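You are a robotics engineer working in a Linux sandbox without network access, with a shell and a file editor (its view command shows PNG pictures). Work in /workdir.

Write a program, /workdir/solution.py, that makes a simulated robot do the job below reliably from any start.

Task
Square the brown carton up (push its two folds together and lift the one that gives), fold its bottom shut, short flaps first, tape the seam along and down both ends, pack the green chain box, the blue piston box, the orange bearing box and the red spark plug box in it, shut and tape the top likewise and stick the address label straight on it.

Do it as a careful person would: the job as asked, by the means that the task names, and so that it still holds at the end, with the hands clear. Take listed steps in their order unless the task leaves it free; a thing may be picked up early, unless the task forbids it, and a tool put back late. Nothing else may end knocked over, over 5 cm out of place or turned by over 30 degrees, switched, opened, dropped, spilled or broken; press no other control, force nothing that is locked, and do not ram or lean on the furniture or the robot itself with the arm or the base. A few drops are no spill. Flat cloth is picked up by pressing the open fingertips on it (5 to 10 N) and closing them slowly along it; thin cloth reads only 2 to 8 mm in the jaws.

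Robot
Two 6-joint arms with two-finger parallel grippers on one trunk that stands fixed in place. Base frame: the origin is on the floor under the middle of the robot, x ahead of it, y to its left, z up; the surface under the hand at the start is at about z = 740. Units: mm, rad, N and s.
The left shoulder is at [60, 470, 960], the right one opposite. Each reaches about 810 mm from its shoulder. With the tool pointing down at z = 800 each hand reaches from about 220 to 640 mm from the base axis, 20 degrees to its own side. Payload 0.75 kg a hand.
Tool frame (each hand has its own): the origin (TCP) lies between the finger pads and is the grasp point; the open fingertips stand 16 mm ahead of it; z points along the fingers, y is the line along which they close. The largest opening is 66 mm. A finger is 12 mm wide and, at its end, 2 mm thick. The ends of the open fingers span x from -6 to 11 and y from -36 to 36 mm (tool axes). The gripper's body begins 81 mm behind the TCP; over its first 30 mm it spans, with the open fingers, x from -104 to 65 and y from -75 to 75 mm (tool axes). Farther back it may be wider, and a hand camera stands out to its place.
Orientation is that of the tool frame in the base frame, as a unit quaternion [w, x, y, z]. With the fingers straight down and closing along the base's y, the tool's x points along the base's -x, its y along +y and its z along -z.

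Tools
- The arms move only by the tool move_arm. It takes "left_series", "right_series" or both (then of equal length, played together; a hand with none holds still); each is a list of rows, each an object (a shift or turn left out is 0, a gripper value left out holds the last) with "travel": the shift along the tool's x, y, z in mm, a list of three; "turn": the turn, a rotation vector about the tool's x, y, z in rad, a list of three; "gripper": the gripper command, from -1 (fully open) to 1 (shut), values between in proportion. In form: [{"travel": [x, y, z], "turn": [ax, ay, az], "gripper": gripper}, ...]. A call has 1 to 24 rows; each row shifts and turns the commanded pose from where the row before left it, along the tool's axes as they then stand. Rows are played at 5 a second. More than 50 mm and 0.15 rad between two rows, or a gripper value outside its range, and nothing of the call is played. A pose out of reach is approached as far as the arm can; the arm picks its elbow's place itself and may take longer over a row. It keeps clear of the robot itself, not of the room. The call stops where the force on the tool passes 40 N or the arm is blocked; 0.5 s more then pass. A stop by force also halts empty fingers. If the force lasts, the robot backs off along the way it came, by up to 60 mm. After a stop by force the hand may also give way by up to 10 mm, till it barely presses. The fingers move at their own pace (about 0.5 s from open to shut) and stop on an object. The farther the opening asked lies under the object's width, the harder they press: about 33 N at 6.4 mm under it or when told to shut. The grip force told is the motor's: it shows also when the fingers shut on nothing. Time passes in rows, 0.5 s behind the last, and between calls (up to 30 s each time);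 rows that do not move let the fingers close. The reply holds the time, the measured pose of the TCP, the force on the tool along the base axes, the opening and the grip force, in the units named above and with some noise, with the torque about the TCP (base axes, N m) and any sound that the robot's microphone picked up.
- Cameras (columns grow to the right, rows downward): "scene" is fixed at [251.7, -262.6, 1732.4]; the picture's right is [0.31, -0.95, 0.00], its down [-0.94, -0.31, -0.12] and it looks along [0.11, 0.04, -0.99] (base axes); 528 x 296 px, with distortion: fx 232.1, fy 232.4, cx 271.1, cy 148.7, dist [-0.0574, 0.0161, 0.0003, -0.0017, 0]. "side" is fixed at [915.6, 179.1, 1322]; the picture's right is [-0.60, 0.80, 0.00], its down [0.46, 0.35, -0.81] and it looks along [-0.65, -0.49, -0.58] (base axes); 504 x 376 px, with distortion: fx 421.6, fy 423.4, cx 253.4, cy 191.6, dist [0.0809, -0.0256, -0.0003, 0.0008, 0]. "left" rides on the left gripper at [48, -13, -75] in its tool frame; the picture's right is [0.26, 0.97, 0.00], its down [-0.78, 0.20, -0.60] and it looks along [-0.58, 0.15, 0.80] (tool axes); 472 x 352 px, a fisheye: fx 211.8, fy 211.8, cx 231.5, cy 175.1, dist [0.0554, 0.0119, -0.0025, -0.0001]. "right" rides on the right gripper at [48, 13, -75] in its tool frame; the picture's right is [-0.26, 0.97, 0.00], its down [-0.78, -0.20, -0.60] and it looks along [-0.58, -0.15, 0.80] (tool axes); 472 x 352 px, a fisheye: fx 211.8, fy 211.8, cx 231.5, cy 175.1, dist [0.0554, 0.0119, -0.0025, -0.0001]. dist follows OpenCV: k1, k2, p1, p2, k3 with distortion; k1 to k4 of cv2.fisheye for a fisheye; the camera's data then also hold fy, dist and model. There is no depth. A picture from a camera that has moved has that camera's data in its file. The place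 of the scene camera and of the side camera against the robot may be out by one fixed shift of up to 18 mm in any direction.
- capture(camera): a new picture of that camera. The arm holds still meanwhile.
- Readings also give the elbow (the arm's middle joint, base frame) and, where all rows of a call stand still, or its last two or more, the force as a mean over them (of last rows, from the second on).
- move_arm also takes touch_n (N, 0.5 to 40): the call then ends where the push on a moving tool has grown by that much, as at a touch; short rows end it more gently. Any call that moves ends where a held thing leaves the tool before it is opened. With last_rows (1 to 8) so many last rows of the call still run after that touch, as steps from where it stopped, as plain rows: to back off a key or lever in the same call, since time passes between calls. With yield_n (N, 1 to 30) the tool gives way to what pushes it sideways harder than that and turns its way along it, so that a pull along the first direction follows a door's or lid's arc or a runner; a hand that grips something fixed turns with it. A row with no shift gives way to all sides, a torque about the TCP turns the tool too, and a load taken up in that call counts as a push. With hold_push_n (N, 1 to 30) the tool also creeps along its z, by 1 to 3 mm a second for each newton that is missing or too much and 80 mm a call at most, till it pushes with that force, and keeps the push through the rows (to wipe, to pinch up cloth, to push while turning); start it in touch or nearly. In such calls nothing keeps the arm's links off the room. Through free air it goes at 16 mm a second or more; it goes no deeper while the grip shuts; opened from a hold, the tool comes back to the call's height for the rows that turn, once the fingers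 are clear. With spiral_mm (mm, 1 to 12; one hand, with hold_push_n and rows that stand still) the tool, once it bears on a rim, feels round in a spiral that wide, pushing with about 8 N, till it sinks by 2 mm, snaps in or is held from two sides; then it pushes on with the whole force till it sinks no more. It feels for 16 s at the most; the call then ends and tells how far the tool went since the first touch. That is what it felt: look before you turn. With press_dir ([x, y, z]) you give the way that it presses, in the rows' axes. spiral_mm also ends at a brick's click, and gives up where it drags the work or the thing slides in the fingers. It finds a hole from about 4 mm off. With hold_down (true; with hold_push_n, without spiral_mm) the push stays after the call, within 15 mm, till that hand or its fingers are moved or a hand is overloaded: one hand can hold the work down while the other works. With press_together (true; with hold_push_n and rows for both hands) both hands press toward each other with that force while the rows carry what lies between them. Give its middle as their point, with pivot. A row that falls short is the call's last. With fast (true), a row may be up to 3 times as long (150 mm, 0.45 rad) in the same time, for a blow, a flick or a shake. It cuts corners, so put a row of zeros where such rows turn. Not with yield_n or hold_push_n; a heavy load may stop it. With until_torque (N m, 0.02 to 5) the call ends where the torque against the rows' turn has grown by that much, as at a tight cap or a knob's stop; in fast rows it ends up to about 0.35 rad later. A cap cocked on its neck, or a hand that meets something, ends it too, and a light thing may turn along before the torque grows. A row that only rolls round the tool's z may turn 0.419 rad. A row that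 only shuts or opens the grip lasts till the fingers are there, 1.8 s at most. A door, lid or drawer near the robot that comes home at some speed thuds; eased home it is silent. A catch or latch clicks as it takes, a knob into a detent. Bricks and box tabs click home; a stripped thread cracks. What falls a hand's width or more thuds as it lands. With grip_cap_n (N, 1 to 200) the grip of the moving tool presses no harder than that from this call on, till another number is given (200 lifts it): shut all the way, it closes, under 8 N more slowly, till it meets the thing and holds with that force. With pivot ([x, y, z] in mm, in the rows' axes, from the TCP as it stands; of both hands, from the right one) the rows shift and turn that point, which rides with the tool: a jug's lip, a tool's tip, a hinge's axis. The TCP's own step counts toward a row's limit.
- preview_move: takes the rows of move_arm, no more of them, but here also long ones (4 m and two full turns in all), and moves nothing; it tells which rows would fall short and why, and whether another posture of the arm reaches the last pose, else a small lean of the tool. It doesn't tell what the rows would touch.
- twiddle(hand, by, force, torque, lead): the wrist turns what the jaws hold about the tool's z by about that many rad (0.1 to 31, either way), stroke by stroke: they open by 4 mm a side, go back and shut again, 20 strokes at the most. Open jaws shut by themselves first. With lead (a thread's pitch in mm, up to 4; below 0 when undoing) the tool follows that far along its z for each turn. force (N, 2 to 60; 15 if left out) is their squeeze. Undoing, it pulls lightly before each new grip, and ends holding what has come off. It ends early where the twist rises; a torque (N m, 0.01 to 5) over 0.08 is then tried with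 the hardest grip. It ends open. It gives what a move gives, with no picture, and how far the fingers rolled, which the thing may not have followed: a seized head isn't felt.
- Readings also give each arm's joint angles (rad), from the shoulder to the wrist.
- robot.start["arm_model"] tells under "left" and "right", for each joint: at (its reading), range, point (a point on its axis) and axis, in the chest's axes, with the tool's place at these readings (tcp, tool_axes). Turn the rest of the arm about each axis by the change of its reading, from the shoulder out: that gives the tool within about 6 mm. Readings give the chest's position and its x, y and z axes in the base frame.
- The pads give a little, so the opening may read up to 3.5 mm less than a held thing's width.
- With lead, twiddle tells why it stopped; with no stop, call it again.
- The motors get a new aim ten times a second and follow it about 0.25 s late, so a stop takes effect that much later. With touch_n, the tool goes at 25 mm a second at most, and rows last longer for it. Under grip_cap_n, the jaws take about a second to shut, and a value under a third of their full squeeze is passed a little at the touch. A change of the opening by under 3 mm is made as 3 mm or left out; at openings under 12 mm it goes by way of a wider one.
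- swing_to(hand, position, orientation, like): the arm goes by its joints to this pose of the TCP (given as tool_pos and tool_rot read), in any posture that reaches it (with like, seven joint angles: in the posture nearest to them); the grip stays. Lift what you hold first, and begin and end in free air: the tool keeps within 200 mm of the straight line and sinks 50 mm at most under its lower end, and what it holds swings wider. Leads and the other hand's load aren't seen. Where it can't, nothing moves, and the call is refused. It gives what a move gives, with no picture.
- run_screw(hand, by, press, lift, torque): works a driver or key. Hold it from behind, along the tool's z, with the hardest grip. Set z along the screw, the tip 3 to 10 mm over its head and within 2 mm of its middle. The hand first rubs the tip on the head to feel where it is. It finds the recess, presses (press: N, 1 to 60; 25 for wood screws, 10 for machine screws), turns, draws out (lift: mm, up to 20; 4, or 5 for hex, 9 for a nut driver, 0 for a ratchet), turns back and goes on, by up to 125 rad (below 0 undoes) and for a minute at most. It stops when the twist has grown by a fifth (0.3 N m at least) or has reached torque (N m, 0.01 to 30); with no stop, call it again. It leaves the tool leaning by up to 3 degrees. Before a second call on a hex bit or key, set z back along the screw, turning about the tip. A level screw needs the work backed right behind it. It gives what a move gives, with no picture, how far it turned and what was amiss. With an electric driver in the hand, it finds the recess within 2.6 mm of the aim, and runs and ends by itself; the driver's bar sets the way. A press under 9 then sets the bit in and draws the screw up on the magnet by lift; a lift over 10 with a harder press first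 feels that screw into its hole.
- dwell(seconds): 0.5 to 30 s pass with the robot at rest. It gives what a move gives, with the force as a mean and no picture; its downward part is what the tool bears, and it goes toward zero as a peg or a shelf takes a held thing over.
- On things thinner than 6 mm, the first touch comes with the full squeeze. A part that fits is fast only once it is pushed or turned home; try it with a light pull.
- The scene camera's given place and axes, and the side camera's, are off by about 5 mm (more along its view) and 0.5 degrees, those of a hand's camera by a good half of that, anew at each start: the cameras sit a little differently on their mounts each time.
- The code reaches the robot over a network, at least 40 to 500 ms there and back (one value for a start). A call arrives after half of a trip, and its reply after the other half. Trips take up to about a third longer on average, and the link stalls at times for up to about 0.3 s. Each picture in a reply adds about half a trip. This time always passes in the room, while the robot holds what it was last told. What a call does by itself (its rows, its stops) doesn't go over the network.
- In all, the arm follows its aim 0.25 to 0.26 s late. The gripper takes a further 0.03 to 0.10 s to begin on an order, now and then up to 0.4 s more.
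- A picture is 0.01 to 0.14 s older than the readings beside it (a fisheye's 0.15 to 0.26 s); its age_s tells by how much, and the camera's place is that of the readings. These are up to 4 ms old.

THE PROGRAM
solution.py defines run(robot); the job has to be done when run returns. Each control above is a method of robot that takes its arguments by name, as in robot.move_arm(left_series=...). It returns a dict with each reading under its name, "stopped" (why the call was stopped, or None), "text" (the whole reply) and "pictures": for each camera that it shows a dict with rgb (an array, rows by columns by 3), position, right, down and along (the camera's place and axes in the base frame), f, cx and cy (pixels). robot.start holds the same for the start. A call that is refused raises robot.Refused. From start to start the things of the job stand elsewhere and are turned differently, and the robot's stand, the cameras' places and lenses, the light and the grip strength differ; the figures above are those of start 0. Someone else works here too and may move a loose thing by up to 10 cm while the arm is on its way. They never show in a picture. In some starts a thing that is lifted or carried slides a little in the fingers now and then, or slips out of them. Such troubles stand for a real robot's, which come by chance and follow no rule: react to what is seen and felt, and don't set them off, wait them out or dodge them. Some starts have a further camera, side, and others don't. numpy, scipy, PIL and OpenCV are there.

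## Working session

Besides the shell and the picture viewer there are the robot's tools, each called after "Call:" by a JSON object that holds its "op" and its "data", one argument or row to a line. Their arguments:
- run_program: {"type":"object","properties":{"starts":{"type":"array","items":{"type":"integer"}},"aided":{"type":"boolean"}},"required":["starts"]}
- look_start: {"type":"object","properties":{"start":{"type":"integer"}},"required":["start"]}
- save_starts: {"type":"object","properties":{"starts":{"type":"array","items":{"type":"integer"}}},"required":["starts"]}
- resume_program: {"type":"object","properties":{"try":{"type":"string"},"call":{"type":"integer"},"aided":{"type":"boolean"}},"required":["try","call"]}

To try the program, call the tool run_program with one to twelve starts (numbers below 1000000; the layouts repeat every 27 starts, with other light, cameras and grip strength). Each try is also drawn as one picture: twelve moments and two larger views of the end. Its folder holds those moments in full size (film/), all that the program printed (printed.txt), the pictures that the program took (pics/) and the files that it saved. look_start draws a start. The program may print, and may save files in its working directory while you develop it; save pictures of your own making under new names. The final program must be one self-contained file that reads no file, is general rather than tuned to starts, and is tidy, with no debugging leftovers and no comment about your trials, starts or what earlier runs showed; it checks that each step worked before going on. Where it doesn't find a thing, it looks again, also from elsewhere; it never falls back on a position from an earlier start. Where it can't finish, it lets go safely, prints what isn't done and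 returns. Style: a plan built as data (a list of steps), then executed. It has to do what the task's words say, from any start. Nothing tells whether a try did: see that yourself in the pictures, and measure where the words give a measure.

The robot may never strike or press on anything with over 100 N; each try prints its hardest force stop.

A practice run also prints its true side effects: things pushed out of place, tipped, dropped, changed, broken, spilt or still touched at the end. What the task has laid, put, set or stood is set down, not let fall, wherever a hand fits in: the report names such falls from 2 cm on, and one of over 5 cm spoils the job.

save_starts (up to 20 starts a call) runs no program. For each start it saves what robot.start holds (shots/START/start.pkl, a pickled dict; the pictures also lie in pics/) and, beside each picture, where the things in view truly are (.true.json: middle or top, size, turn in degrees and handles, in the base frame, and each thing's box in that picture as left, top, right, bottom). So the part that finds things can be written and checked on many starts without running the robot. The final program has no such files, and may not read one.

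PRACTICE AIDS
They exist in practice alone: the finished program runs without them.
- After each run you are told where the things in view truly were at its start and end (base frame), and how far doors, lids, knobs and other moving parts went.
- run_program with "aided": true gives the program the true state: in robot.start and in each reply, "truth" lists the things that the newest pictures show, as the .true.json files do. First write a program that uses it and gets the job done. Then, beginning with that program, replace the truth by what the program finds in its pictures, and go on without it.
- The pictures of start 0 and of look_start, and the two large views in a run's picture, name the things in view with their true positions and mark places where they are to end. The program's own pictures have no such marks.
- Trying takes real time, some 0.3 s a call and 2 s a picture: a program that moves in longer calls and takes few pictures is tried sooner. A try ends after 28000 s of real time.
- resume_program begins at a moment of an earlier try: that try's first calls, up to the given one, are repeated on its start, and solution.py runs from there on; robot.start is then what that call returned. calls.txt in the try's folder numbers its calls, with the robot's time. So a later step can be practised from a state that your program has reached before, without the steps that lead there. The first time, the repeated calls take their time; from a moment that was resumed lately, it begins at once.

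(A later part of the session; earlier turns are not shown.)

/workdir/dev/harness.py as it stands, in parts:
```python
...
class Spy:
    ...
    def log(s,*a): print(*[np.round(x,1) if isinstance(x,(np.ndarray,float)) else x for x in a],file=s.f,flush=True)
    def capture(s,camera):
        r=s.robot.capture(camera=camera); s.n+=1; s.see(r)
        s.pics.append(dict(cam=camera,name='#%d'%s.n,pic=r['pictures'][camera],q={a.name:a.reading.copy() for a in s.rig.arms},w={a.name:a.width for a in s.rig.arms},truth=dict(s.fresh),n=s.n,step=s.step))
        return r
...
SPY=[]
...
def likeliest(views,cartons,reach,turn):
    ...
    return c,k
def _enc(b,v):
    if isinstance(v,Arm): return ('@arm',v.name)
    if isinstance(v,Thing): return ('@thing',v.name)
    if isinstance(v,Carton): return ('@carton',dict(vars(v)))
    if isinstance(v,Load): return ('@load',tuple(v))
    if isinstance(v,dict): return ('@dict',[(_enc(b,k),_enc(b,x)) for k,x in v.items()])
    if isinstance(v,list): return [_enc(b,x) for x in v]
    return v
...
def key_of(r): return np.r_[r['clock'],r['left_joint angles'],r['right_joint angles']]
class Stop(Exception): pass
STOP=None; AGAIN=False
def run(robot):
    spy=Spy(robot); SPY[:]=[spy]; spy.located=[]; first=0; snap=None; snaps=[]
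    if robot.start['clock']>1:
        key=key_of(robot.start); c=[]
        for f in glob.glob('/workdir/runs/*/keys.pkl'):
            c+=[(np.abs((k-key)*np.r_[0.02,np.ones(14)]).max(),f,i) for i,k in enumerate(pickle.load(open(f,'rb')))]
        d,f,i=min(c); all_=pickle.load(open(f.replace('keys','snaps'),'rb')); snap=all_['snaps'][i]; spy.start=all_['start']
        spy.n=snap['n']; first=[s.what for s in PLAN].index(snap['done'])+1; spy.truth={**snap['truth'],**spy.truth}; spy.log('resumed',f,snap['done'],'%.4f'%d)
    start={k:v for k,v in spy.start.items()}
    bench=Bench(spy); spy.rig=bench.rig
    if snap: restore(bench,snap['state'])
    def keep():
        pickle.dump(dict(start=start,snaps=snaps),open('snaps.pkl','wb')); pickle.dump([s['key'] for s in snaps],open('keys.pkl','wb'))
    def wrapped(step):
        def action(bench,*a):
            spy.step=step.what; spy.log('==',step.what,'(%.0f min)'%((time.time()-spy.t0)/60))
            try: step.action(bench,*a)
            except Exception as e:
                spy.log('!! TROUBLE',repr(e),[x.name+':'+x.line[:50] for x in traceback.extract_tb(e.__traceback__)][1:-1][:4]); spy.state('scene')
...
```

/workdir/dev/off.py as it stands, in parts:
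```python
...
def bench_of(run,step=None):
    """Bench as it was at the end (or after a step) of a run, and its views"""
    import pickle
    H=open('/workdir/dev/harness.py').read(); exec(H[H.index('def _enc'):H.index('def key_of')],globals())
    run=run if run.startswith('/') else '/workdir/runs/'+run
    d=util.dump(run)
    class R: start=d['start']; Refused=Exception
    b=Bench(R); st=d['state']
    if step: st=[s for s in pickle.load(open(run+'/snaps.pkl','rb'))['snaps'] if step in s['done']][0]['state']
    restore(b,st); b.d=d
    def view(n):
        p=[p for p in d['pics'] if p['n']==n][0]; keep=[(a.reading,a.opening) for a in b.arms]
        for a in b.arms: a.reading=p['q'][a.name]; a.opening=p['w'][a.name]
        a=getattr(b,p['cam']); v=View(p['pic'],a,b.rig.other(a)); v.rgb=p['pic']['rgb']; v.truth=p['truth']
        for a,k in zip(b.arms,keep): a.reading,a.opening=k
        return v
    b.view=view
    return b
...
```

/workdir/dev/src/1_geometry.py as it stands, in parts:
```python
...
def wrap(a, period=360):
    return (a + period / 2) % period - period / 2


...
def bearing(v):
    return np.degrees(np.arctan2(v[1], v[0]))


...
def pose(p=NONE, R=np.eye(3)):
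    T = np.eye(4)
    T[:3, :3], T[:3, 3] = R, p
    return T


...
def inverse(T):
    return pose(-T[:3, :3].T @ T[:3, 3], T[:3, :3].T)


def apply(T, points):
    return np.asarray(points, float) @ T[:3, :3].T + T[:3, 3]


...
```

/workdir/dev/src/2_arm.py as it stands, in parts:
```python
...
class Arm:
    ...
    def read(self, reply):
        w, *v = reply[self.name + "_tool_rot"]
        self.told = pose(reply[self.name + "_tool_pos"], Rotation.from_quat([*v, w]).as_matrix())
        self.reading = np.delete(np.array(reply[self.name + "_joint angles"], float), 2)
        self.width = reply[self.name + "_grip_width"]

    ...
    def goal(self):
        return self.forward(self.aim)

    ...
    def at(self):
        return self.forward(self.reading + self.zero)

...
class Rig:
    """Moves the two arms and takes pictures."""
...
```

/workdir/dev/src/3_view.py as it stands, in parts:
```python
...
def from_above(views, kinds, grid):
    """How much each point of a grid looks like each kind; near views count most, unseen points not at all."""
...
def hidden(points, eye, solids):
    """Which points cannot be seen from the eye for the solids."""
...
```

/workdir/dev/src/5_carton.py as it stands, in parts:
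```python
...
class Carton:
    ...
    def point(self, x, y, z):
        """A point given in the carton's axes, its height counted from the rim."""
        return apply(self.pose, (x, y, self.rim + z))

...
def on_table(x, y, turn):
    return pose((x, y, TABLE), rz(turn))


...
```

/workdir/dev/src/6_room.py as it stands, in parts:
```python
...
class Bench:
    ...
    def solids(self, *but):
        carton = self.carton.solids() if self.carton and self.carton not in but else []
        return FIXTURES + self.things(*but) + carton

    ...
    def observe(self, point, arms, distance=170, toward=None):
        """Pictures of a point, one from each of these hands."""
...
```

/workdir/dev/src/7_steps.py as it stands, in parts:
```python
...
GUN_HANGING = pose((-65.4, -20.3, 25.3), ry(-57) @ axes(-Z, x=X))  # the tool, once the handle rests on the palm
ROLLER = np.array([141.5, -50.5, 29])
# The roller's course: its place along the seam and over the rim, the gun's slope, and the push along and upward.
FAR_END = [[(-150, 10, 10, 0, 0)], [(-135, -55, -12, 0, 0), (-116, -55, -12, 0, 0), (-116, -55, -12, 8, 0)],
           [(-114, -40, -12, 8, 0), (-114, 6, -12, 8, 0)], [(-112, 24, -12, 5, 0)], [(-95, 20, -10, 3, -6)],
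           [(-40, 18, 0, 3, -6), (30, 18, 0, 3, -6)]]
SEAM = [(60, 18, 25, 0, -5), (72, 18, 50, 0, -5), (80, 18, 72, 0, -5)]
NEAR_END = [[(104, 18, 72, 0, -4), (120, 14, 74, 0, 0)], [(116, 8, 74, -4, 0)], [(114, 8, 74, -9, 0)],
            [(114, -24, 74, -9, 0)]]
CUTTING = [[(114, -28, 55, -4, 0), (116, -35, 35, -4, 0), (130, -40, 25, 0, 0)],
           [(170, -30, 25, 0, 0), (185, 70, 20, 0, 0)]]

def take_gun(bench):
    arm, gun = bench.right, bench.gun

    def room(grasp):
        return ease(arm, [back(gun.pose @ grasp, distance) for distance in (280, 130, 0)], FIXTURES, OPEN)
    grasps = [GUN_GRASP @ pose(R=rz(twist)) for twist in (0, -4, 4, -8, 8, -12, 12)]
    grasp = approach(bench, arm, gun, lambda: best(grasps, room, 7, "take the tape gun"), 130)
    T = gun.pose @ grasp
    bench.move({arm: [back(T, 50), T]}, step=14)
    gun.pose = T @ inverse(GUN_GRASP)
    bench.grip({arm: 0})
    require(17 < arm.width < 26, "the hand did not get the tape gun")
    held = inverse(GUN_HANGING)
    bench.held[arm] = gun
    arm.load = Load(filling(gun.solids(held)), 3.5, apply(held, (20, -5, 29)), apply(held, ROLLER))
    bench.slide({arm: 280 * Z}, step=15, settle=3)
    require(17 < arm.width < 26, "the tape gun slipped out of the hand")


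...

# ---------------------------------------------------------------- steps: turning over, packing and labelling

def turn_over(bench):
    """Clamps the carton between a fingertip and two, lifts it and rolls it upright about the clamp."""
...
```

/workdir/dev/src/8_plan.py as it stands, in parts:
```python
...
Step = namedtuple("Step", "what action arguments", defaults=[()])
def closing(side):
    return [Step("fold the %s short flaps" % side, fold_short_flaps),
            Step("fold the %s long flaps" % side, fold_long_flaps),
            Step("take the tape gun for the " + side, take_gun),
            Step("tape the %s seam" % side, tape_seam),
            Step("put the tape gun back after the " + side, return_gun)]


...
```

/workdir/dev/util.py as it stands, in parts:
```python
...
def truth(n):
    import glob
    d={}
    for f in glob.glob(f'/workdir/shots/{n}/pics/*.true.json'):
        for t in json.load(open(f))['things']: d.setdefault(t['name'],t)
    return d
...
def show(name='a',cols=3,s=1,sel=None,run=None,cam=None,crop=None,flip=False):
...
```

View /workdir/v/a.png

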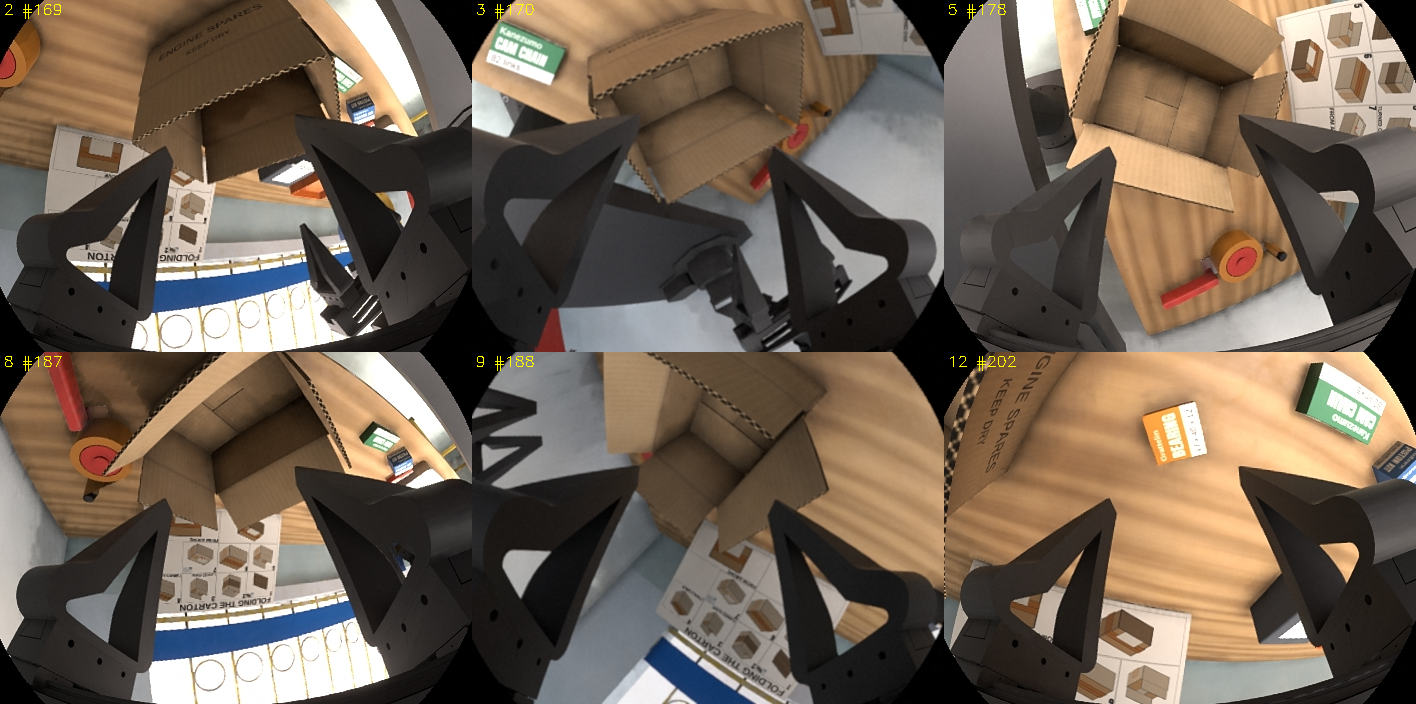

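```bash
cd /workdir
python - <<'E'
p='dev/harness.py'; s=open(p).read()
add='''
def roller_truth(spy,bench):
    spy.capture('scene'); g=spy.fresh.get('red tape gun'); w=spy.truth['brown carton']
    if not g: return spy.log('   gun unseen')
    arm=bench.right; G=arm.at@inverse(GUN_HANGING); c=np.array(g['centre']); h=np.array(g['handles'][0])
    def res(v):
        R=G[:3,:3]@Rotation.from_rotvec(v).as_matrix()
        return np.r_[h-c-R@[-93.5,-18,0],1.5*(np.degrees(np.arccos(abs(R[2,2])))-g['tilt']),v*12]
    v=least_squares(res,np.zeros(3)).x; R=G[:3,:3]@Rotation.from_rotvec(v).as_matrix()
    C=bench.carton; yaw=bearing(C.along); yaw+=wrap(w['yaw']-yaw,180); F=on_table(*w['centre'][:2],yaw)
    F=F@pose((0,72*np.sign(apply(inverse(F),C.pose[:3,3])[1]),C.rim))
    f=lambda p:apply(inverse(F),p).round().astype(int)
    spy.log('      roller true',f(c+R@[141.5,-50.5,0]),'model',apply(inverse(C.pose@pose(C.rim*Z)),apply(G,ROLLER)).round().astype(int),'aim',apply(inverse(C.pose@pose(C.rim*Z)),apply(arm.goal@inverse(GUN_HANGING),ROLLER)).round().astype(int),'twist',np.degrees(v).round().astype(int),'carton',apply(inverse(C.pose),F[:3,3])[:2].round().astype(int),round(yaw-bearing(C.along)))
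_move=Rig.move
def _traced(self,ways,*a,**k):
    _move(self,ways,*a,**k); spy=SPY[0]
    if TRACE and spy.step.startswith('tape') and self.right in ways and spy.truth: roller_truth(spy,spy.bench)
Rig.move=_traced
'''
s=s.replace("def _enc(b,v):",add+"def _enc(b,v):").replace("STOP=None; AGAIN=False","STOP=None; AGAIN=False; TRACE=False").replace("spy.rig=bench.rig\n","spy.rig=bench.rig; spy.bench=bench\n")
open(p,'w').write(s)
p='dev/src/7_steps.py'; s=open(p).read()
old=s[s.index("FAR_END = "):s.index("SEAM = [(60")]
new='''FAR_END = [[(-150, 10, 10, 0, 0)], [(-135, -42, -12, 0, 0), (-116, -42, -12, 0, 0), (-116, -42, -12, 11, 0)],
           [(-114, -15, -12, 11, 3)], [(-114, 12, -12, 11, 3)], [(-114, 40, -12, 3, 3), (-88, 42, -10, 0, 0)],
           [(-88, 20, -10, 0, -6)], [(-40, 18, 0, 3, -6)], [(30, 18, 0, 3, -6)]]
'''
s=s.replace(old,new); open(p,'w').write(s)
E
dev/build TRACE=True "STOP='tape the top'"
```

```text
1940 solution.py
```

Call:
{"op": "resume_program", "data": {
  "try": "057_start19",
  "call": 316,
  "aided": true
}}

```text
start 19: the program ran to its end; ended at 947 s after 46 calls; force stops 0; side effects: tape gun is still touched; picture: runs/058_start19/film.png
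truly, at the start (base frame, mm): brown carton middle [405.0, -80.0, 742.0], turned -90.0 degrees; green chain box middle [299.0, 87.0, 751.0], turned -84.0 degrees; brown carton inside top [360.0, -80.0, 813.0], turned -90.0 degrees; blue piston box middle [319.0, 219.0, 761.0], turned 156.0 degrees; orange bearing box middle [482.0, 279.0, 750.0], turned -90.0 degrees; red spark plug box middle [361.0, 304.0, 752.0], turned 171.0 degrees; address label middle [550.0, 220.0, 815.0], turned -90.0 degrees; brown carton left bottom flap middle [323.0, -50.0, 748.0], turned to 0.0 degrees (shut 90.0, open 0.0); brown carton front bottom flap middle [319.0, -80.0, 742.0], turned to 0.0 degrees (shut 90.0, open 0.0); brown carton left wall middle [405.0, -50.0, 748.0], turned to 2.0 degrees (shut 90.0, open 0.0); brown carton back bottom flap middle [319.0, -220.0, 751.0], turned to 0.0 degrees (shut 90.0, open 0.0); brown carton left top flap middle [487.0, -50.0, 748.0], turned to 0.0 degrees (shut 90.0, open 0.0); brown carton back wall middle [405.0, -220.0, 751.0], turned to 178.0 degrees (shut 90.0, open 0.0); brown carton front top flap middle [491.0, -80.0, 742.0], turned to 0.0 degrees (shut 90.0, open 0.0); brown carton back top flap middle [491.0, -220.0, 751.0], turned to 0.0 degrees (shut 90.0, open 0.0); label feeder middle [576.0, 220.0, 777.0], turned -90.0 degrees
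truly, at the end (base frame, mm): brown carton middle [363.0, -180.0, 792.0], turned 152.0 degrees; green chain box middle [394.0, -116.0, 798.0], turned -119.0 degrees; blue piston box middle [403.0, -119.0, 766.0], turned -30.0 degrees; orange bearing box middle [359.0, -93.0, 757.0], turned 152.0 degrees; red spark plug box middle [395.0, -116.0, 821.0], turned 62.0 degrees; address label middle [550.0, 220.0, 815.0], turned -90.0 degrees; red tape gun middle [223.0, -13.0, 1047.0], turned -50.0 degrees; brown carton right top flap middle [337.0, -84.0, 839.0], turned to 90.0 degrees (shut 90.0, open 0.0); brown carton right wall middle [305.0, -68.0, 792.0], turned to 88.7 degrees (shut 90.0, open 0.0); white linen tray middle [386.0, 511.0, 760.0], turned -90.0 degrees; brown carton back top flap middle [410.0, -83.0, 843.0], turned to 90.3 degrees (shut 90.0, open 0.0); brown carton front top flap middle [379.0, -148.0, 843.0], turned to 90.2 degrees (shut 90.0, open 0.0); label feeder middle [576.0, 220.0, 777.0], turned -90.0 degrees; brown carton back wall middle [427.0, -51.0, 792.0], turned to 91.3 degrees (shut 90.0, open 0.0); brown carton left top flap middle [453.0, -147.0, 839.0], turned to 90.2 degrees (shut 90.0, open 0.0); brown carton back bottom flap middle [410.0, -83.0, 742.0], turned to 90.0 degrees (shut 90.0, open 0.0)
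truly, parts that move: brown carton left bottom flap turns from 90 (shut) to 0 (open) degrees: 0 at the start, 0 to 90 on the way, 89.7 at the end; brown carton front bottom flap turns from 90 (shut) to 0 (open) degrees: 0 at the start, 0 to 90.1 on the way, 90 at the end; brown carton left wall turns from 90 (shut) to 0 (open) degrees: 2 at the start, 2 to 88.7 on the way, 88.7 at the end; brown carton back bottom flap turns from 90 (shut) to 0 (open) degrees: 0 at the start, 0 to 90.3 on the way, 90 at the end; brown carton left top flap turns from 90 (shut) to 0 (open) degrees: 0 at the start, -1.2 to 160.1 on the way, 90.2 at the end; brown carton back wall turns from 90 (shut) to 0 (open) degrees: 178 at the start, 91.3 to 178 on the way, 91.3 at the end; brown carton front top flap turns from 90 (shut) to 0 (open) degrees: 0 at the start, -77 to 90.4 on the way, 90.2 at the end; brown carton back top flap turns from 90 (shut) to 0 (open) degrees: 0 at the start, -81.3 to 90.4 on the way, 90.3 at the end
```

```bash
cd /workdir; dev/l 200
```

```text
/workdir/runs/058_start19
resumed /workdir/runs/057_start19/keys.pkl take the tape gun for the top 0.0240
== tape the top seam (0 min)
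#317 835s L [349 -59 973] e[3 0 2] w66.0
#318 840s L [345 -69 952] e[ 4 -2  5] w66.0
#319 846s L [334 -79 934] e[ 4 -1  4] w66.0
#320 848s L [332 -80 863] e[ 3 -2 -2] p[  0   0 -10] w66.0
#321 850s L [333 -79 848] e[ 4 -1  0] p[  0   0 -18] w48.9
#322 856s R [ 462 -372 1052] e[-4 -3 -2] w21.9
#323 861s R [ 520 -182 1047] e[-1 -4  1] w21.9
#324 866s R [ 543 -182  971] e[-11  17 -10] p[-9  6  0] w23.7 heard: rip
      roller true [-113    9  -63] model [-92 -12 -50] aim [-116   -8  -42] twist [ 0 -1  6] carton [ 3 -5] 4
#326 868s R [ 543 -181 1000] e[-10  17  -8] p[-9  6  3] w24.0 heard: rip, snap, rip
      roller true [-113    4  -34] model [-91 -15 -21] aim [-114   -8  -15] twist [ 0 -1  7] carton [ 3 -5] 4
#328 871s R [ 543 -181 1028] e[-10  18  -7] p[-9  6  3] w24.0 heard: rip
      roller true [-115    5   -7] model [-91 -16   7] aim [-114   -8   12] twist [ 0 -1  7] carton [ 3 -5] 4
#330 875s R [ 530 -185 1059] e[ 4 -4 -8] w21.9 heard: rip
      roller true [-85  15  30] model [-89  -4  35] aim [-88  -8  42] twist [ 0 -1  0] carton [ 3 -5] 4
#332 877s R [ 529 -185 1046] e[ 3 -4  0] p[ 0  0 -6] w21.9
      roller true [-81  14  17] model [-89  -8  21] aim [-88  -8  20] twist [ 1 -2 -2] carton [ 3 -5] 4
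#334 882s R [ 453 -132 1054] e[-5  5  3] p[-3  2 -6] w21.9 heard: rip, rip
      roller true [-23  -9  16] model [-28 -10  22] aim [-40  -8  18] twist [ 8  1 -1] carton [ 3 -5] 4
#336 885s R [ 395  -94 1055] e[-4  4  4] p[-3  2 -6] w21.9 heard: rip, rip
      roller true [ 47 -10  17] model [ 39 -12  22] aim [30 -8 18] twist [ 6  0 -2] carton [ 3 -5] 4
#338 888s L [322 -71 872] e[ 5 -1 -3] w50.1
#339 890s L [370  39 876] e[ 5 -3  1] w0.0
#340 896s L [426  32 847] e[ 2 -2  3] w0.0
#341 902s L [453 -32 870] e[ 1 -3  4] w0.0
#342 904s L [470 -52 900] e[ 2 -3  4] w0.0
#343 908s L [444 -95 848] e[ 4 -4  2] p[  0   0 -15] w0.0
#344 914s R [ 259   -8 1027] e[0 0 6] p[ 0  0 -5] w21.9 heard: rip
#345 918s R [190  38 946] e[ 4 -1 -1] p[ 0  0 -5] w21.9 heard: rip
      roller true [71  2 16] model [75 -6 18] aim [80 -8 18] twist [ 1 -1  1] carton [ 3 -5] 4
#347 921s R [151  64 936] e[1 1 0] w21.9
      roller true [117  -1   4] model [119  -9  14] aim [120  -8  14] twist [ 0 -2 -1] carton [ 3 -5] 4
#349 923s R [151  65 935] e[-2  4  4] p[ 3 -2  0] w21.9 heard: rip
      roller true [117  -2   5] model [119 -12  15] aim [116  -8   8] twist [ 0 -2 -1] carton [ 3 -5] 4
#351 925s R [152  64 932] e[-3  3  2] p[ 8 -5  0] w21.9
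      roller true [113   1   9] model [116 -13  15] aim [114  -8   8] twist [ 1 -5  0] carton [-3 -5] 5
#353 928s R [157  63 912] e[ 2  3 13] p[ 8 -5  0] w23.1
      roller true [114   4   8] model [110 -16  -3] aim [114  -8 -24] twist [ 0 -6  6] carton [-8 -4] 5
#355 933s R [244   3 983] e[-1  2 -5] w22.8
      roller true [159   6 -56] model [131  -7 -45] aim [130  -8 -40] twist [-2 -4 -5] carton [-8 -4] 5
#357 937s R [ 210   22 1096] e[-2  0 -6] w22.8 heard: snap
      roller true [215   2  56] model [185  -4  65] aim [185  -8  70] twist [-2 -4 -5] carton [-8 -4] 5
#359 940s L [460 -63 892] e[ 1 -2 -8] w0.0
#360 944s L [ 320  328 1025] e[ 0 -1  1] w65.7
   T#361 pic14 BB:90 BT:90 BW:91 FT:90 LT:90 RT:90 RW:88 | carton [363, -180, 792] y152.0 t90 | gun [223, -13, 1047] y-50.0 t85
   -> resume at 362
04:55:05
```

```bash
cd /workdir; python - <<'E'
p='dev/src/7_steps.py'; s=open(p).read()
old=s[s.index("FAR_END = "):s.index("CUTTING = [[")]
new='''FAR_END = [[(-150, 10, 10, 0, 0)], [(-135, -48, -12, 0, 0), (-116, -48, -12, 0, 0), (-98, -34, -12, 5, 1)],
           [(-98, -10, -12, 5, 3)], [(-98, 16, -12, 5, 3)], [(-108, 40, -12, 1, 3), (-95, 42, -10, 0, 0)],
           [(-95, 20, -10, 0, -6)], [(-40, 18, 0, 3, -6)], [(30, 18, 0, 3, -6)]]
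SEAM = [(60, 18, 25, 0, -5), (72, 18, 50, 0, -5), (80, 18, 72, 0, -5)]
NEAR_END = [[(108, 18, 74, 0, -5)], [(130, 14, 76, 0, 0)], [(130, 6, 76, 0, 0)], [(106, 6, 76, -5, 0)],
            [(106, -24, 76, -5, 0)]]
'''
s=s.replace(old,new)
s=s.replace('''

# ---------------------------------------------------------------- steps: turning over''','''

def inspect_tape(bench):
    """Looks at the carton from both ends, and measures how the tape lies."""
    carton = bench.carton
    views = [view for arm, end in ((bench.right, -1), (bench.left, 1))
             for view in bench.observe(carton.point(end * 100, 0, 0), [arm], 150, bearing(end * carton.along))]
    bench.carton = carton = likeliest(views, [carton], 25, 8)[0]
    print(tape_cover(views, carton))


def tape_cover(views, carton):
    sides = np.arange(-40, 41, 2)
    out = []
    for course in ([(-104, z) for z in range(0, -80, -4)], [(x, 6) for x in range(-96, 97, 12)], [(104, z) for z in range(0, -80, -4)]):
        grid = np.array([[carton.point(x, y, z) for y in sides] for x, z in course])
        seeing = [v for v in views if not hidden(grid[2, 20:21], v.eye, carton.solids())[0]]
        tape = from_above(seeing, ["orange"], grid)["orange"] > 0.5 if seeing else np.zeros(grid.shape[:2], bool)
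        out.append(' '.join('%d:%d' % (sides[r].min(), sides[r].max()) if r.any() else '-' for r in tape))
    return '\\n'.join(out)


# ---------------------------------------------------------------- steps: turning over''')
open(p,'w').write(s)
p='dev/src/8_plan.py'; s=open(p).read()
s=s.replace('''side, return_gun)]''','''side, return_gun),
            Step("inspect the %s tape" % side, inspect_tape)]''')
open(p,'w').write(s)
p='dev/harness.py'; s=open(p).read()
s=s.replace("class Stop(Exception): pass","class Stop(Exception): pass\ndef print(*a,**k): __import__('builtins').print(*a,**(k or dict(file=SPY[0].f,flush=True)))")
open(p,'w').write(s)
E
dev/build TRACE=True
```

```text
1961 solution.py
```

Call:
{"op": "resume_program", "data": {
  "try": "057_start19",
  "call": 316,
  "aided": true
}}

```text
start 19: the program ran to its end; ended at 1069 s after 98 calls; force stops 0; side effects: none; picture: runs/059_start19/film.png
truly, at the start (base frame, mm): brown carton middle [405.0, -80.0, 742.0], turned -90.0 degrees; green chain box middle [299.0, 87.0, 751.0], turned -84.0 degrees; brown carton inside top [360.0, -80.0, 813.0], turned -90.0 degrees; blue piston box middle [319.0, 219.0, 761.0], turned 156.0 degrees; orange bearing box middle [482.0, 279.0, 750.0], turned -90.0 degrees; red spark plug box middle [361.0, 304.0, 752.0], turned 171.0 degrees; address label middle [550.0, 220.0, 815.0], turned -90.0 degrees; brown carton left bottom flap middle [323.0, -50.0, 748.0], turned to 0.0 degrees (shut 90.0, open 0.0); brown carton front bottom flap middle [319.0, -80.0, 742.0], turned to 0.0 degrees (shut 90.0, open 0.0); brown carton left wall middle [405.0, -50.0, 748.0], turned to 2.0 degrees (shut 90.0, open 0.0); brown carton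 back bottom flap middle [319.0, -220.0, 751.0], turned to 0.0 degrees (shut 90.0, open 0.0); brown carton left top flap middle [487.0, -50.0, 748.0], turned to 0.0 degrees (shut 90.0, open 0.0); brown carton back wall middle [405.0, -220.0, 751.0], turned to 178.0 degrees (shut 90.0, open 0.0); brown carton front top flap middle [491.0, -80.0, 742.0], turned to 0.0 degrees (shut 90.0, open 0.0); brown carton back top flap middle [491.0, -220.0, 751.0], turned to 0.0 degrees (shut 90.0, open 0.0); label feeder middle [576.0, 220.0, 777.0], turned -90.0 degrees
truly, at the end (base frame, mm): brown carton middle [354.0, -174.0, 792.0], turned 151.0 degrees; address label middle [392.0, -104.0, 845.0], turned -122.0 degrees; brown carton front top flap middle [371.0, -143.0, 843.0], turned to 90.2 degrees (shut 90.0, open 0.0); brown carton left top flap middle [445.0, -143.0, 839.0], turned to 90.0 degrees (shut 90.0, open 0.0); brown carton right top flap middle [330.0, -77.0, 839.0], turned to 90.0 degrees (shut 90.0, open 0.0); brown carton back top flap middle [403.0, -78.0, 843.0], turned to 90.3 degrees (shut 90.0, open 0.0); red tape gun middle [454.0, -451.0, 769.0], turned 9.0 degrees; brown carton left wall middle [476.0, -160.0, 792.0], turned to 88.6 degrees (shut 90.0, open 0.0); white linen tray middle [386.0, 511.0, 760.0], turned -90.0 degrees; brown carton right wall middle [298.0, -61.0, 792.0], turned to 88.6 degrees (shut 90.0, open 0.0); label feeder middle [563.0, 223.0, 777.0], turned -94.0 degrees; brown carton back wall middle [421.0, -47.0, 792.0], turned to 91.4 degrees (shut 90.0, open 0.0)
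truly, parts that move: brown carton left bottom flap turns from 90 (shut) to 0 (open) degrees: 0 at the start, 0 to 89.7 on the way, 89.7 at the end; brown carton front bottom flap turns from 90 (shut) to 0 (open) degrees: 0 at the start, 0 to 90 on the way, 90 at the end; brown carton left wall turns from 90 (shut) to 0 (open) degrees: 2 at the start, 2 to 88.7 on the way, 88.6 at the end; brown carton back bottom flap turns from 90 (shut) to 0 (open) degrees: 0 at the start, 0 to 0 on the way, 0 at the end; brown carton left top flap turns from 90 (shut) to 0 (open) degrees: 0 at the start, 0 to 90.4 on the way, 90 at the end; brown carton back wall turns from 90 (shut) to 0 (open) degrees: 178 at the start, 91.3 to 178 on the way, 91.4 at the end; brown carton front top flap turns from 90 (shut) to 0 (open) degrees: 0 at the start, 0 to 90.4 on the way, 90.2 at the end; brown carton back top flap turns from 90 (shut) to 0 (open) degrees: 0 at the start, 0 to 90.4 on the way, 90.3 at the end
```

```bash
cd /workdir; dev/l 200
```

```text
/workdir/runs/059_start19
resumed /workdir/runs/057_start19/keys.pkl take the tape gun for the top 0.0240
== tape the top seam (0 min)
#317 835s L [349 -60 973] e[ 2 -1  3] w66.0
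#318 840s L [345 -69 952] e[ 3 -2  5] w66.0
#319 846s L [333 -79 935] e[ 4 -2  4] w66.0
#320 848s L [332 -80 864] e[ 3 -2 -1] p[  0   0 -10] w66.0
#321 850s L [333 -79 848] e[ 3 -1  0] p[  0   0 -18] w48.9
#322 856s R [ 463 -372 1052] e[-3 -3 -2] w21.9
#323 861s R [ 519 -181 1046] e[-2 -3  0] w21.9
#324 866s R [ 539 -188  980] e[-1  2 -9] p[-4  3  1] w23.4 heard: rip
      roller true [-114   11  -54] model [-95  -7 -42] aim [-98  -8 -34] twist [-1 -1  6] carton [ 3 -5] 4
#326 868s R [ 538 -187 1006] e[-1  3 -7] p[-4  3  3] w23.7
      roller true [-113   11  -29] model [-93  -8 -16] aim [-98  -8 -10] twist [-1 -1  6] carton [ 3 -5] 4
#328 871s R [ 538 -187 1032] e[-1  3 -7] p[-4  3  3] w23.7
      roller true [-114    4   -3] model [-93  -9  10] aim [-98  -8  16] twist [3 1 6] carton [ 3 -5] 4
#330 874s R [ 534 -187 1057] e[  2  -2 -10] w21.9
      roller true [-92  15  28] model [-94  -5  34] aim [-95  -8  42] twist [ 0 -1  0] carton [ 3 -5] 4
#332 877s R [ 532 -187 1045] e[ 0 -2  0] p[ 0  0 -6] w21.9 heard: snap, rip
      roller true [-85  11  17] model [-93  -9  21] aim [-95  -8  20] twist [ 0 -1 -1] carton [ 3 -5] 4
#334 881s R [ 455 -133 1055] e[-3  4  3] p[-3  2 -6] w21.9 heard: rip, rip
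      roller true [-23  -5  17] model [-31 -11  22] aim [-40  -8  18] twist [ 5  0 -2] carton [ 3 -5] 4
#336 885s R [ 395  -94 1054] e[-4  5  3] p[-3  2 -6] w21.9 heard: rip, rip
      roller true [ 46 -10  17] model [ 39 -12  21] aim [30 -8 18] twist [ 4  0 -2] carton [ 3 -5] 4
#338 888s L [322 -70 872] e[ 5 -1 -3] w50.1
#339 890s L [370  38 876] e[ 4 -4  1] w0.0
#340 895s L [426  32 847] e[ 2 -2  3] w0.0
#341 901s L [452 -32 869] e[ 0 -4  4] w0.0
#342 904s L [470 -52 900] e[ 2 -3  4] w0.0
#343 907s L [444 -95 848] e[ 3 -5  2] p[  0   0 -15] w0.0
#344 913s R [ 259   -7 1027] e[0 0 5] p[ 0  0 -5] w21.9 heard: rip
#345 918s R [190  39 945] e[ 4 -1 -1] p[ 0  0 -5] w21.9 heard: rip
      roller true [72  2 16] model [76 -6 18] aim [80 -8 18] twist [ 1 -1  1] carton [ 3 -5] 4
#347 920s R [164  57 938] e[ 4  0 -2] p[ 0  0 -5] w21.9 heard: rip
      roller true [98  0 16] model [104  -8  18] aim [108  -8  18] twist [ 1 -2  1] carton [ 3 -5] 4
#349 923s R [143  70 927] e[ 4  0 -3] w21.9
      roller true [124  -4   1] model [127  -9  11] aim [130  -8  14] twist [ 0 -1 -1] carton [ 3 -5] 4
#351 925s R [143  71 919] e[ 4  0 -3] w21.9
      roller true [124  -2  -5] model [126  -8   5] aim [130  -8   6] twist [ 1 -2 -1] carton [ 3 -5] 4
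#353 928s R [153  60 913] e[-7  2 -9] p[ 4 -3  0] w23.4 heard: rip
      roller true [119   2 -31] model [112  -8  -2] aim [106  -8   6] twist [ 1 -2 -7] carton [ 3 -5] 4
#355 930s R [154  61 896] e[-5  3  4] p[ 4 -3  0] w23.4 heard: rip, snap, rip
      roller true [119  -1 -51] model [113 -10 -22] aim [106  -8 -24] twist [ 0 -2 -7] carton [ 3 -5] 4
#357 935s R [244   2 983] e[ 0  0 -5] w23.1 heard: rip, snap
      roller true [151  -5 -58] model [129  -6 -44] aim [130  -8 -40] twist [ 1 -1 -6] carton [ 3 -5] 4
#359 939s R [ 211   25 1093] e[-2  2 -9] w23.1
      roller true [207  -8  50] model [185  -6  62] aim [185  -8  70] twist [ 1 -2 -6] carton [ 3 -5] 4
#361 942s L [460 -63 891] e[ 0 -2 -9] w0.0
#362 946s L [ 321  327 1025] e[ 1 -3  1] w65.7
   T#363 pic15 BT:90 BW:91 FT:90 LT:90 RT:90 RW:88 | carton [353, -173, 792] y151.0 t90 | gun [224, -5, 1042] y-41.0 t89
   -> resume at 364
== put the tape gun back after the top (5 min)
#365 954s R [ 447 -290 1052] e[-1  0 -3] w21.9
#366 959s R [ 433 -479  971] e[-2 -1 -3] w21.9
#367 962s R [ 434 -476  866] e[-1  2  3] w21.9
#368 966s R [ 388 -481  754] e[-3  3 -2] w21.9
#369 968s R [ 389 -480  754] e[-2  3 -2] w66.0
#370 970s R [ 387 -480  884] e[-3  4 -2] w66.0
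   find tape gun False 1.04  
#372 975s R [ 373 -364  922] e[-3 -1  0] w66.0
#374 980s R [ 393 -534  932] e[-4  2 -3] w66.0
   find tape gun True 1.48 [ 457. -450.] 10 err [3.2 0.7] 1.4
   T#376 pic19 FT:90 LB:89 LT:90 LW:88 | carton [353, -173, 792] y151.0 t90 | gun [454, -451, 769] y9.0 t0
   -> resume at 377
== inspect the top tape (6 min)
#378 987s R [ 507 -215  962] e[-1 -1 -1] w66.0
#380 992s L [254  -9 953] e[4 0 1] w65.7
   locate [ 389. -113.  740.] y151 shear 90 short 90 long 90 k0.49 0.2s err [ 0. -2.  2.] -0.3
   T#381 pic21 BT:90 BW:91 FT:90 LT:90 LW:88 RT:90 RW:88 | carton [353, -173, 792] y151.0 t90 | gun [454, -451, 769] y9.0 t0
- - - - - - - - - -22:22 -24:22 -24:24 -24:24 -24:24 -24:24 -24:24 -24:24 -24:24 -24:24 -24:24
- - - - - 8:20 -20:22 -22:22 -22:22 -22:24 -22:24 -22:24 -22:24 -22:24 -22:24 -22:24 -22:26
-22:24 -22:24 -22:24 -22:24 -22:24 -22:24 -22:24 -22:24 -22:24 -22:24 -22:24 -22:24 -22:24 -22:26 -22:26 -22:24 -22:26 -22:26 -22:26 -22:24
   T#382 pic22 BT:90 BW:91 FT:90 LT:90 LW:88 RT:90 RW:88 | carton [353, -173, 792] y151.0 t90 | gun [454, -451, 769] y9.0 t0
   -> resume at 383
== stick the address label on (7 min)
#384 998s L [341 -27 989] e[ 1 -1  3] w65.7 R [ 329 -156 1002] e[-1 -2  0] w66.0
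   locate [ 387. -113.  740.] y151 shear 90 short 90 long 90 k0.45 0.2s err [-1. -3.  2.] -0.2
   T#386 pic24 BT:90 BW:91 FT:90 LT:90 LW:88 RB:89 RT:90 RW:88 | carton [353, -173, 792] y151.0 t90 | address [550, 220, 815] y-90.0 t0
#387 1005s L [437 213 855] e[ 2 -4  1] w65.7
   find address label True 1.68 [562. 206.] -2 err [ 12.1 -13.7] -1.7
#389 1008s L [448 207 856] e[ 2 -3  2] w65.7
   find address label True 1.79 [559. 209.] -1 err [  9.5 -11.1] -0.8
#391 1010s L [473 204 816] e[ 1 -6  4] w24.3
#392 1013s L [523 203 810] e[ 1 -6  1] w24.3
#393 1014s L [525 203 818] e[ 4 -6  8] w6.6
#394 1020s L [433 209 943] e[ 1 -2 -1] w0.3
#395 1022s L [432 209 958] e[ 1 -2 -1] w0.3
#396 1025s L [361 -97 922] e[ 4 -2  1] w0.3
#397 1028s L [ 360 -100  853] e[ 4 -5  7] w0.3
#398 1032s R [ 416 -128  897] e[-2  2  1] w45.0
#399 1035s R [ 418 -127  849] e[0 3 3] p[ 0  0 -8] w45.0
#400 1037s L [ 363 -102  860] e[ 6 -6 13] w11.1
#401 1039s L [332 -78 857] e[10 -2  4] w11.4
#402 1041s L [291 -59 929] e[ 4 -3 -3] w12.3
#403 1046s L [ 321  328 1024] e[ 1 -2  0] w66.0
#404 1049s R [ 428 -137  848] e[-2  0  1] p[ 0  0 -8] w44.4
#405 1052s R [ 399 -120  848] e[-2  0  2] p[ 0  0 -8] w43.8
#406 1055s R [ 377 -109  849] e[-1 -1  3] p[ 0  0 -8] w44.4
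#407 1057s R [360 -99 848] e[-1 -1  2] p[ 0  0 -8] w44.4
#408 1060s R [345 -89 849] e[-1  0  3] p[ 0  0 -8] w44.4
#409 1062s R [346 -89 901] e[ 1  0 -5] w45.0
   T#410 pic27 BT:90 BW:91 FT:90 LT:90 LW:88 RT:90 RW:88 | carton [354, -174, 792] y151.0 t90 | address [392, -104, 845] y-122.0 t0
   -> resume at 411
== take the hands clear (9 min)
#412 1067s L [ 320  330 1024] e[0 0 0] w66.0 R [ 319 -331 1024] e[-1 -1  0] w66.0
   T#413 pic28 BT:90 BW:91 FT:90 LT:90 LW:88 RT:90 RW:88 | carton [354, -174, 792] y151.0 t90
   -> resume at 414
05:07:04
```

```bash
cd /workdir/dev; python - <<'E'
import util
util.show('a',3,1,sel=[20,21,23,25,26,17])
E
```

```text
(no output)
```

View /workdir/v/a.png

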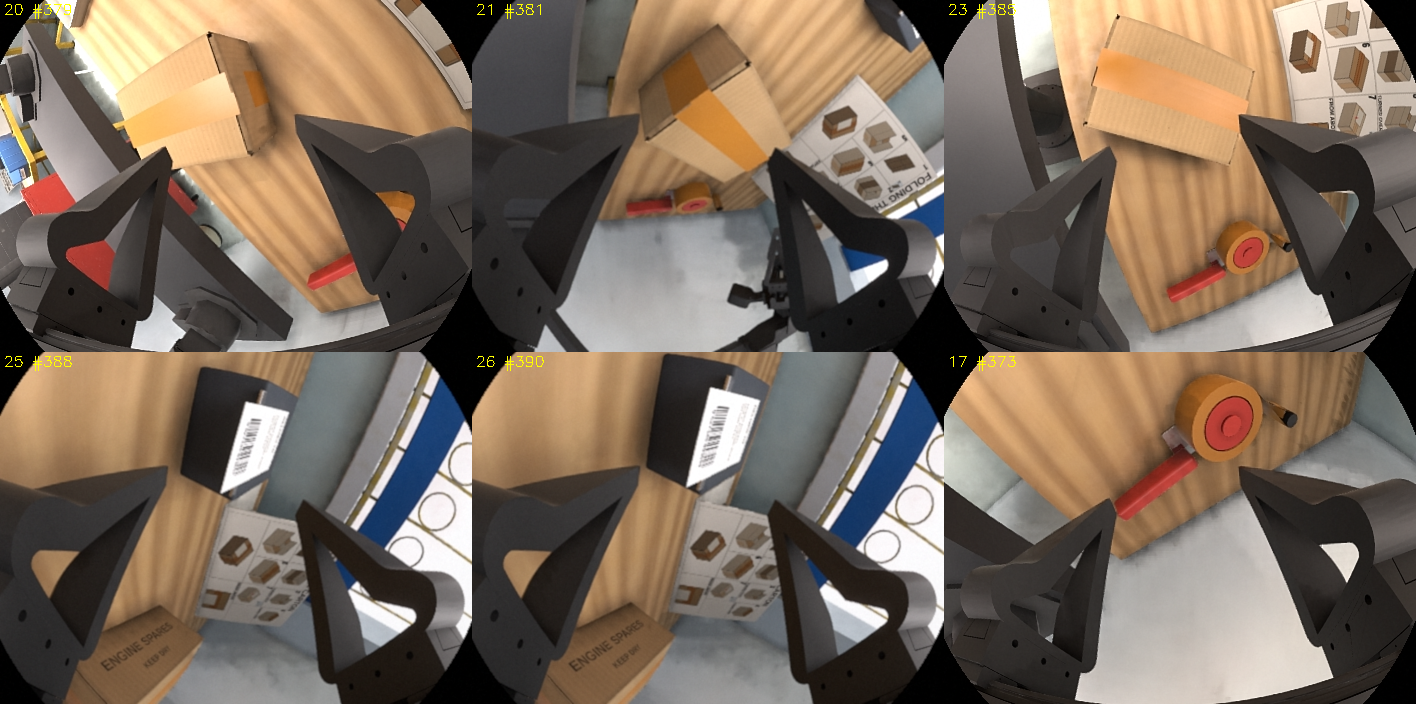

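```bash
cd /workdir
python - <<'E'
p='dev/src/7_steps.py'; s=open(p).read()
old=s[s.index("FAR_END = "):s.index("def take_gun")]
new='''FAR_END = [[(-150, 10, 10, 0, 0)], [(-135, -32, -12, 0, 0), (-116, -32, -12, 0, 0), (-93, -20, -12, 8, 2)],
           [(-93, 0, -12, 8, 3)], [(-93, 20, -12, 8, 3)], [(-108, 40, -12, 1, 3), (-96, 42, -10, 0, 0)],
           [(-96, 20, -10, 0, -7)], [(-40, 18, 0, 3, -7), (30, 18, 0, 3, -7)]]
SEAM = [(60, 18, 25, 0, -7), (72, 18, 50, 0, -7), (80, 18, 72, 0, -7)]
NEAR_END = [[(112, 18, 74, 0, -6)], [(131, 14, 76, 0, 0), (131, 3, 76, 0, 0)], [(118, 3, 76, 0, 0), (104, 14, 76, -7, 0)],
            [(104, -12, 76, -7, 0)]]
CUTTING = [[(112, -16, 55, -4, 0), (116, -24, 35, -4, 0), (130, -30, 25, 0, 0)],
           [(170, -20, 25, 0, 0), (185, 70, 20, 0, 0)]]


'''
s=s.replace(old,new); open(p,'w').write(s)
E
dev/build TRACE=True "STOP='inspect'"
```

```text
1962 solution.py
```

Call:
{"op": "resume_program", "data": {
  "try": "055_start19",
  "call": 114,
  "aided": true
}}

```text
start 19: the program ran to its end; ended at 444 s after 64 calls; force stops 0; side effects: none; picture: runs/060_start19/film.png
truly, at the start (base frame, mm): brown carton middle [405.0, -80.0, 742.0], turned -90.0 degrees; green chain box middle [299.0, 87.0, 751.0], turned -84.0 degrees; brown carton inside top [360.0, -80.0, 813.0], turned -90.0 degrees; blue piston box middle [319.0, 219.0, 761.0], turned 156.0 degrees; orange bearing box middle [482.0, 279.0, 750.0], turned -90.0 degrees; red spark plug box middle [361.0, 304.0, 752.0], turned 171.0 degrees; address label middle [550.0, 220.0, 815.0], turned -90.0 degrees; brown carton left bottom flap middle [323.0, -50.0, 748.0], turned to 0.0 degrees (shut 90.0, open 0.0); brown carton front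 bottom flap middle [319.0, -80.0, 742.0], turned to 0.0 degrees (shut 90.0, open 0.0); brown carton left wall middle [405.0, -50.0, 748.0], turned to 2.0 degrees (shut 90.0, open 0.0); brown carton back bottom flap middle [319.0, -220.0, 751.0], turned to 0.0 degrees (shut 90.0, open 0.0); brown carton left top flap middle [487.0, -50.0, 748.0], turned to 0.0 degrees (shut 90.0, open 0.0); brown carton back wall middle [405.0, -220.0, 751.0], turned to 178.0 degrees (shut 90.0, open 0.0); brown carton front top flap middle [491.0, -80.0, 742.0], turned to 0.0 degrees (shut 90.0, open 0.0); brown carton back top flap middle [491.0, -220.0, 751.0], turned to 0.0 degrees (shut 90.0, open 0.0); label feeder middle [576.0, 220.0, 777.0], turned -90.0 degrees
truly, at the end (base frame, mm): brown carton middle [364.0, -180.0, 861.0], turned -29.0 degrees; green chain box middle [299.0, 87.0, 751.0], turned -84.0 degrees; brown carton inside top [399.0, -117.0, 906.0], turned -29.0 degrees; blue piston box middle [319.0, 219.0, 761.0], turned 156.0 degrees; orange bearing box middle [482.0, 279.0, 750.0], turned -90.0 degrees; red spark plug box middle [361.0, 304.0, 752.0], turned 171.0 degrees; address label middle [550.0, 220.0, 815.0], turned -90.0 degrees; brown carton right bottom flap middle [459.0, -150.0, 908.0], turned to 90.0 degrees (shut 90.0, open 0.0); brown carton left bottom flap middle [343.0, -87.0, 908.0], turned to 90.0 degrees (shut 90.0, open 0.0); brown carton right wall middle [490.0, -168.0, 861.0], turned to 87.9 degrees (shut 90.0, open 0.0); brown carton left wall middle [312.0, -68.0, 861.0], turned to 87.9 degrees (shut 90.0, open 0.0); brown carton front bottom flap middle [381.0, -149.0, 912.0], turned to 90.1 degrees (shut 90.0, open 0.0);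 brown carton back bottom flap middle [421.0, -88.0, 912.0], turned to 90.3 degrees (shut 90.0, open 0.0); brown carton back wall middle [438.0, -57.0, 861.0], turned to 92.1 degrees (shut 90.0, open 0.0); brown carton left top flap middle [312.0, -68.0, 779.0], turned to -1.2 degrees (shut 90.0, open 0.0); brown carton right top flap middle [490.0, -169.0, 779.0], turned to -0.9 degrees (shut 90.0, open 0.0)
truly, parts that move: brown carton left bottom flap turns from 90 (shut) to 0 (open) degrees: 0 at the start, -1.4 to 150.9 on the way, 90 at the end; brown carton front bottom flap turns from 90 (shut) to 0 (open) degrees: 0 at the start, -38.4 to 90.4 on the way, 90.1 at the end; brown carton left wall turns from 90 (shut) to 0 (open) degrees: 2 at the start, 2 to 88 on the way, 87.9 at the end; brown carton back bottom flap turns from 90 (shut) to 0 (open) degrees: 0 at the start, -40.1 to 90.4 on the way, 90.3 at the end; brown carton left top flap turns from 90 (shut) to 0 (open) degrees: 0 at the start, -1.3 to 0 on the way, -1.2 at the end; brown carton back wall turns from 90 (shut) to 0 (open) degrees: 178 at the start, 92 to 178 on the way, 92.1 at the end; brown carton front top flap turns from 90 (shut) to 0 (open) degrees: 0 at the start, 0 to 3.2 on the way, 1.2 at the end; brown carton back top flap turns from 90 (shut) to 0 (open) degrees: 0 at the start, 0 to 2.1 on the way, 2 at the end
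```

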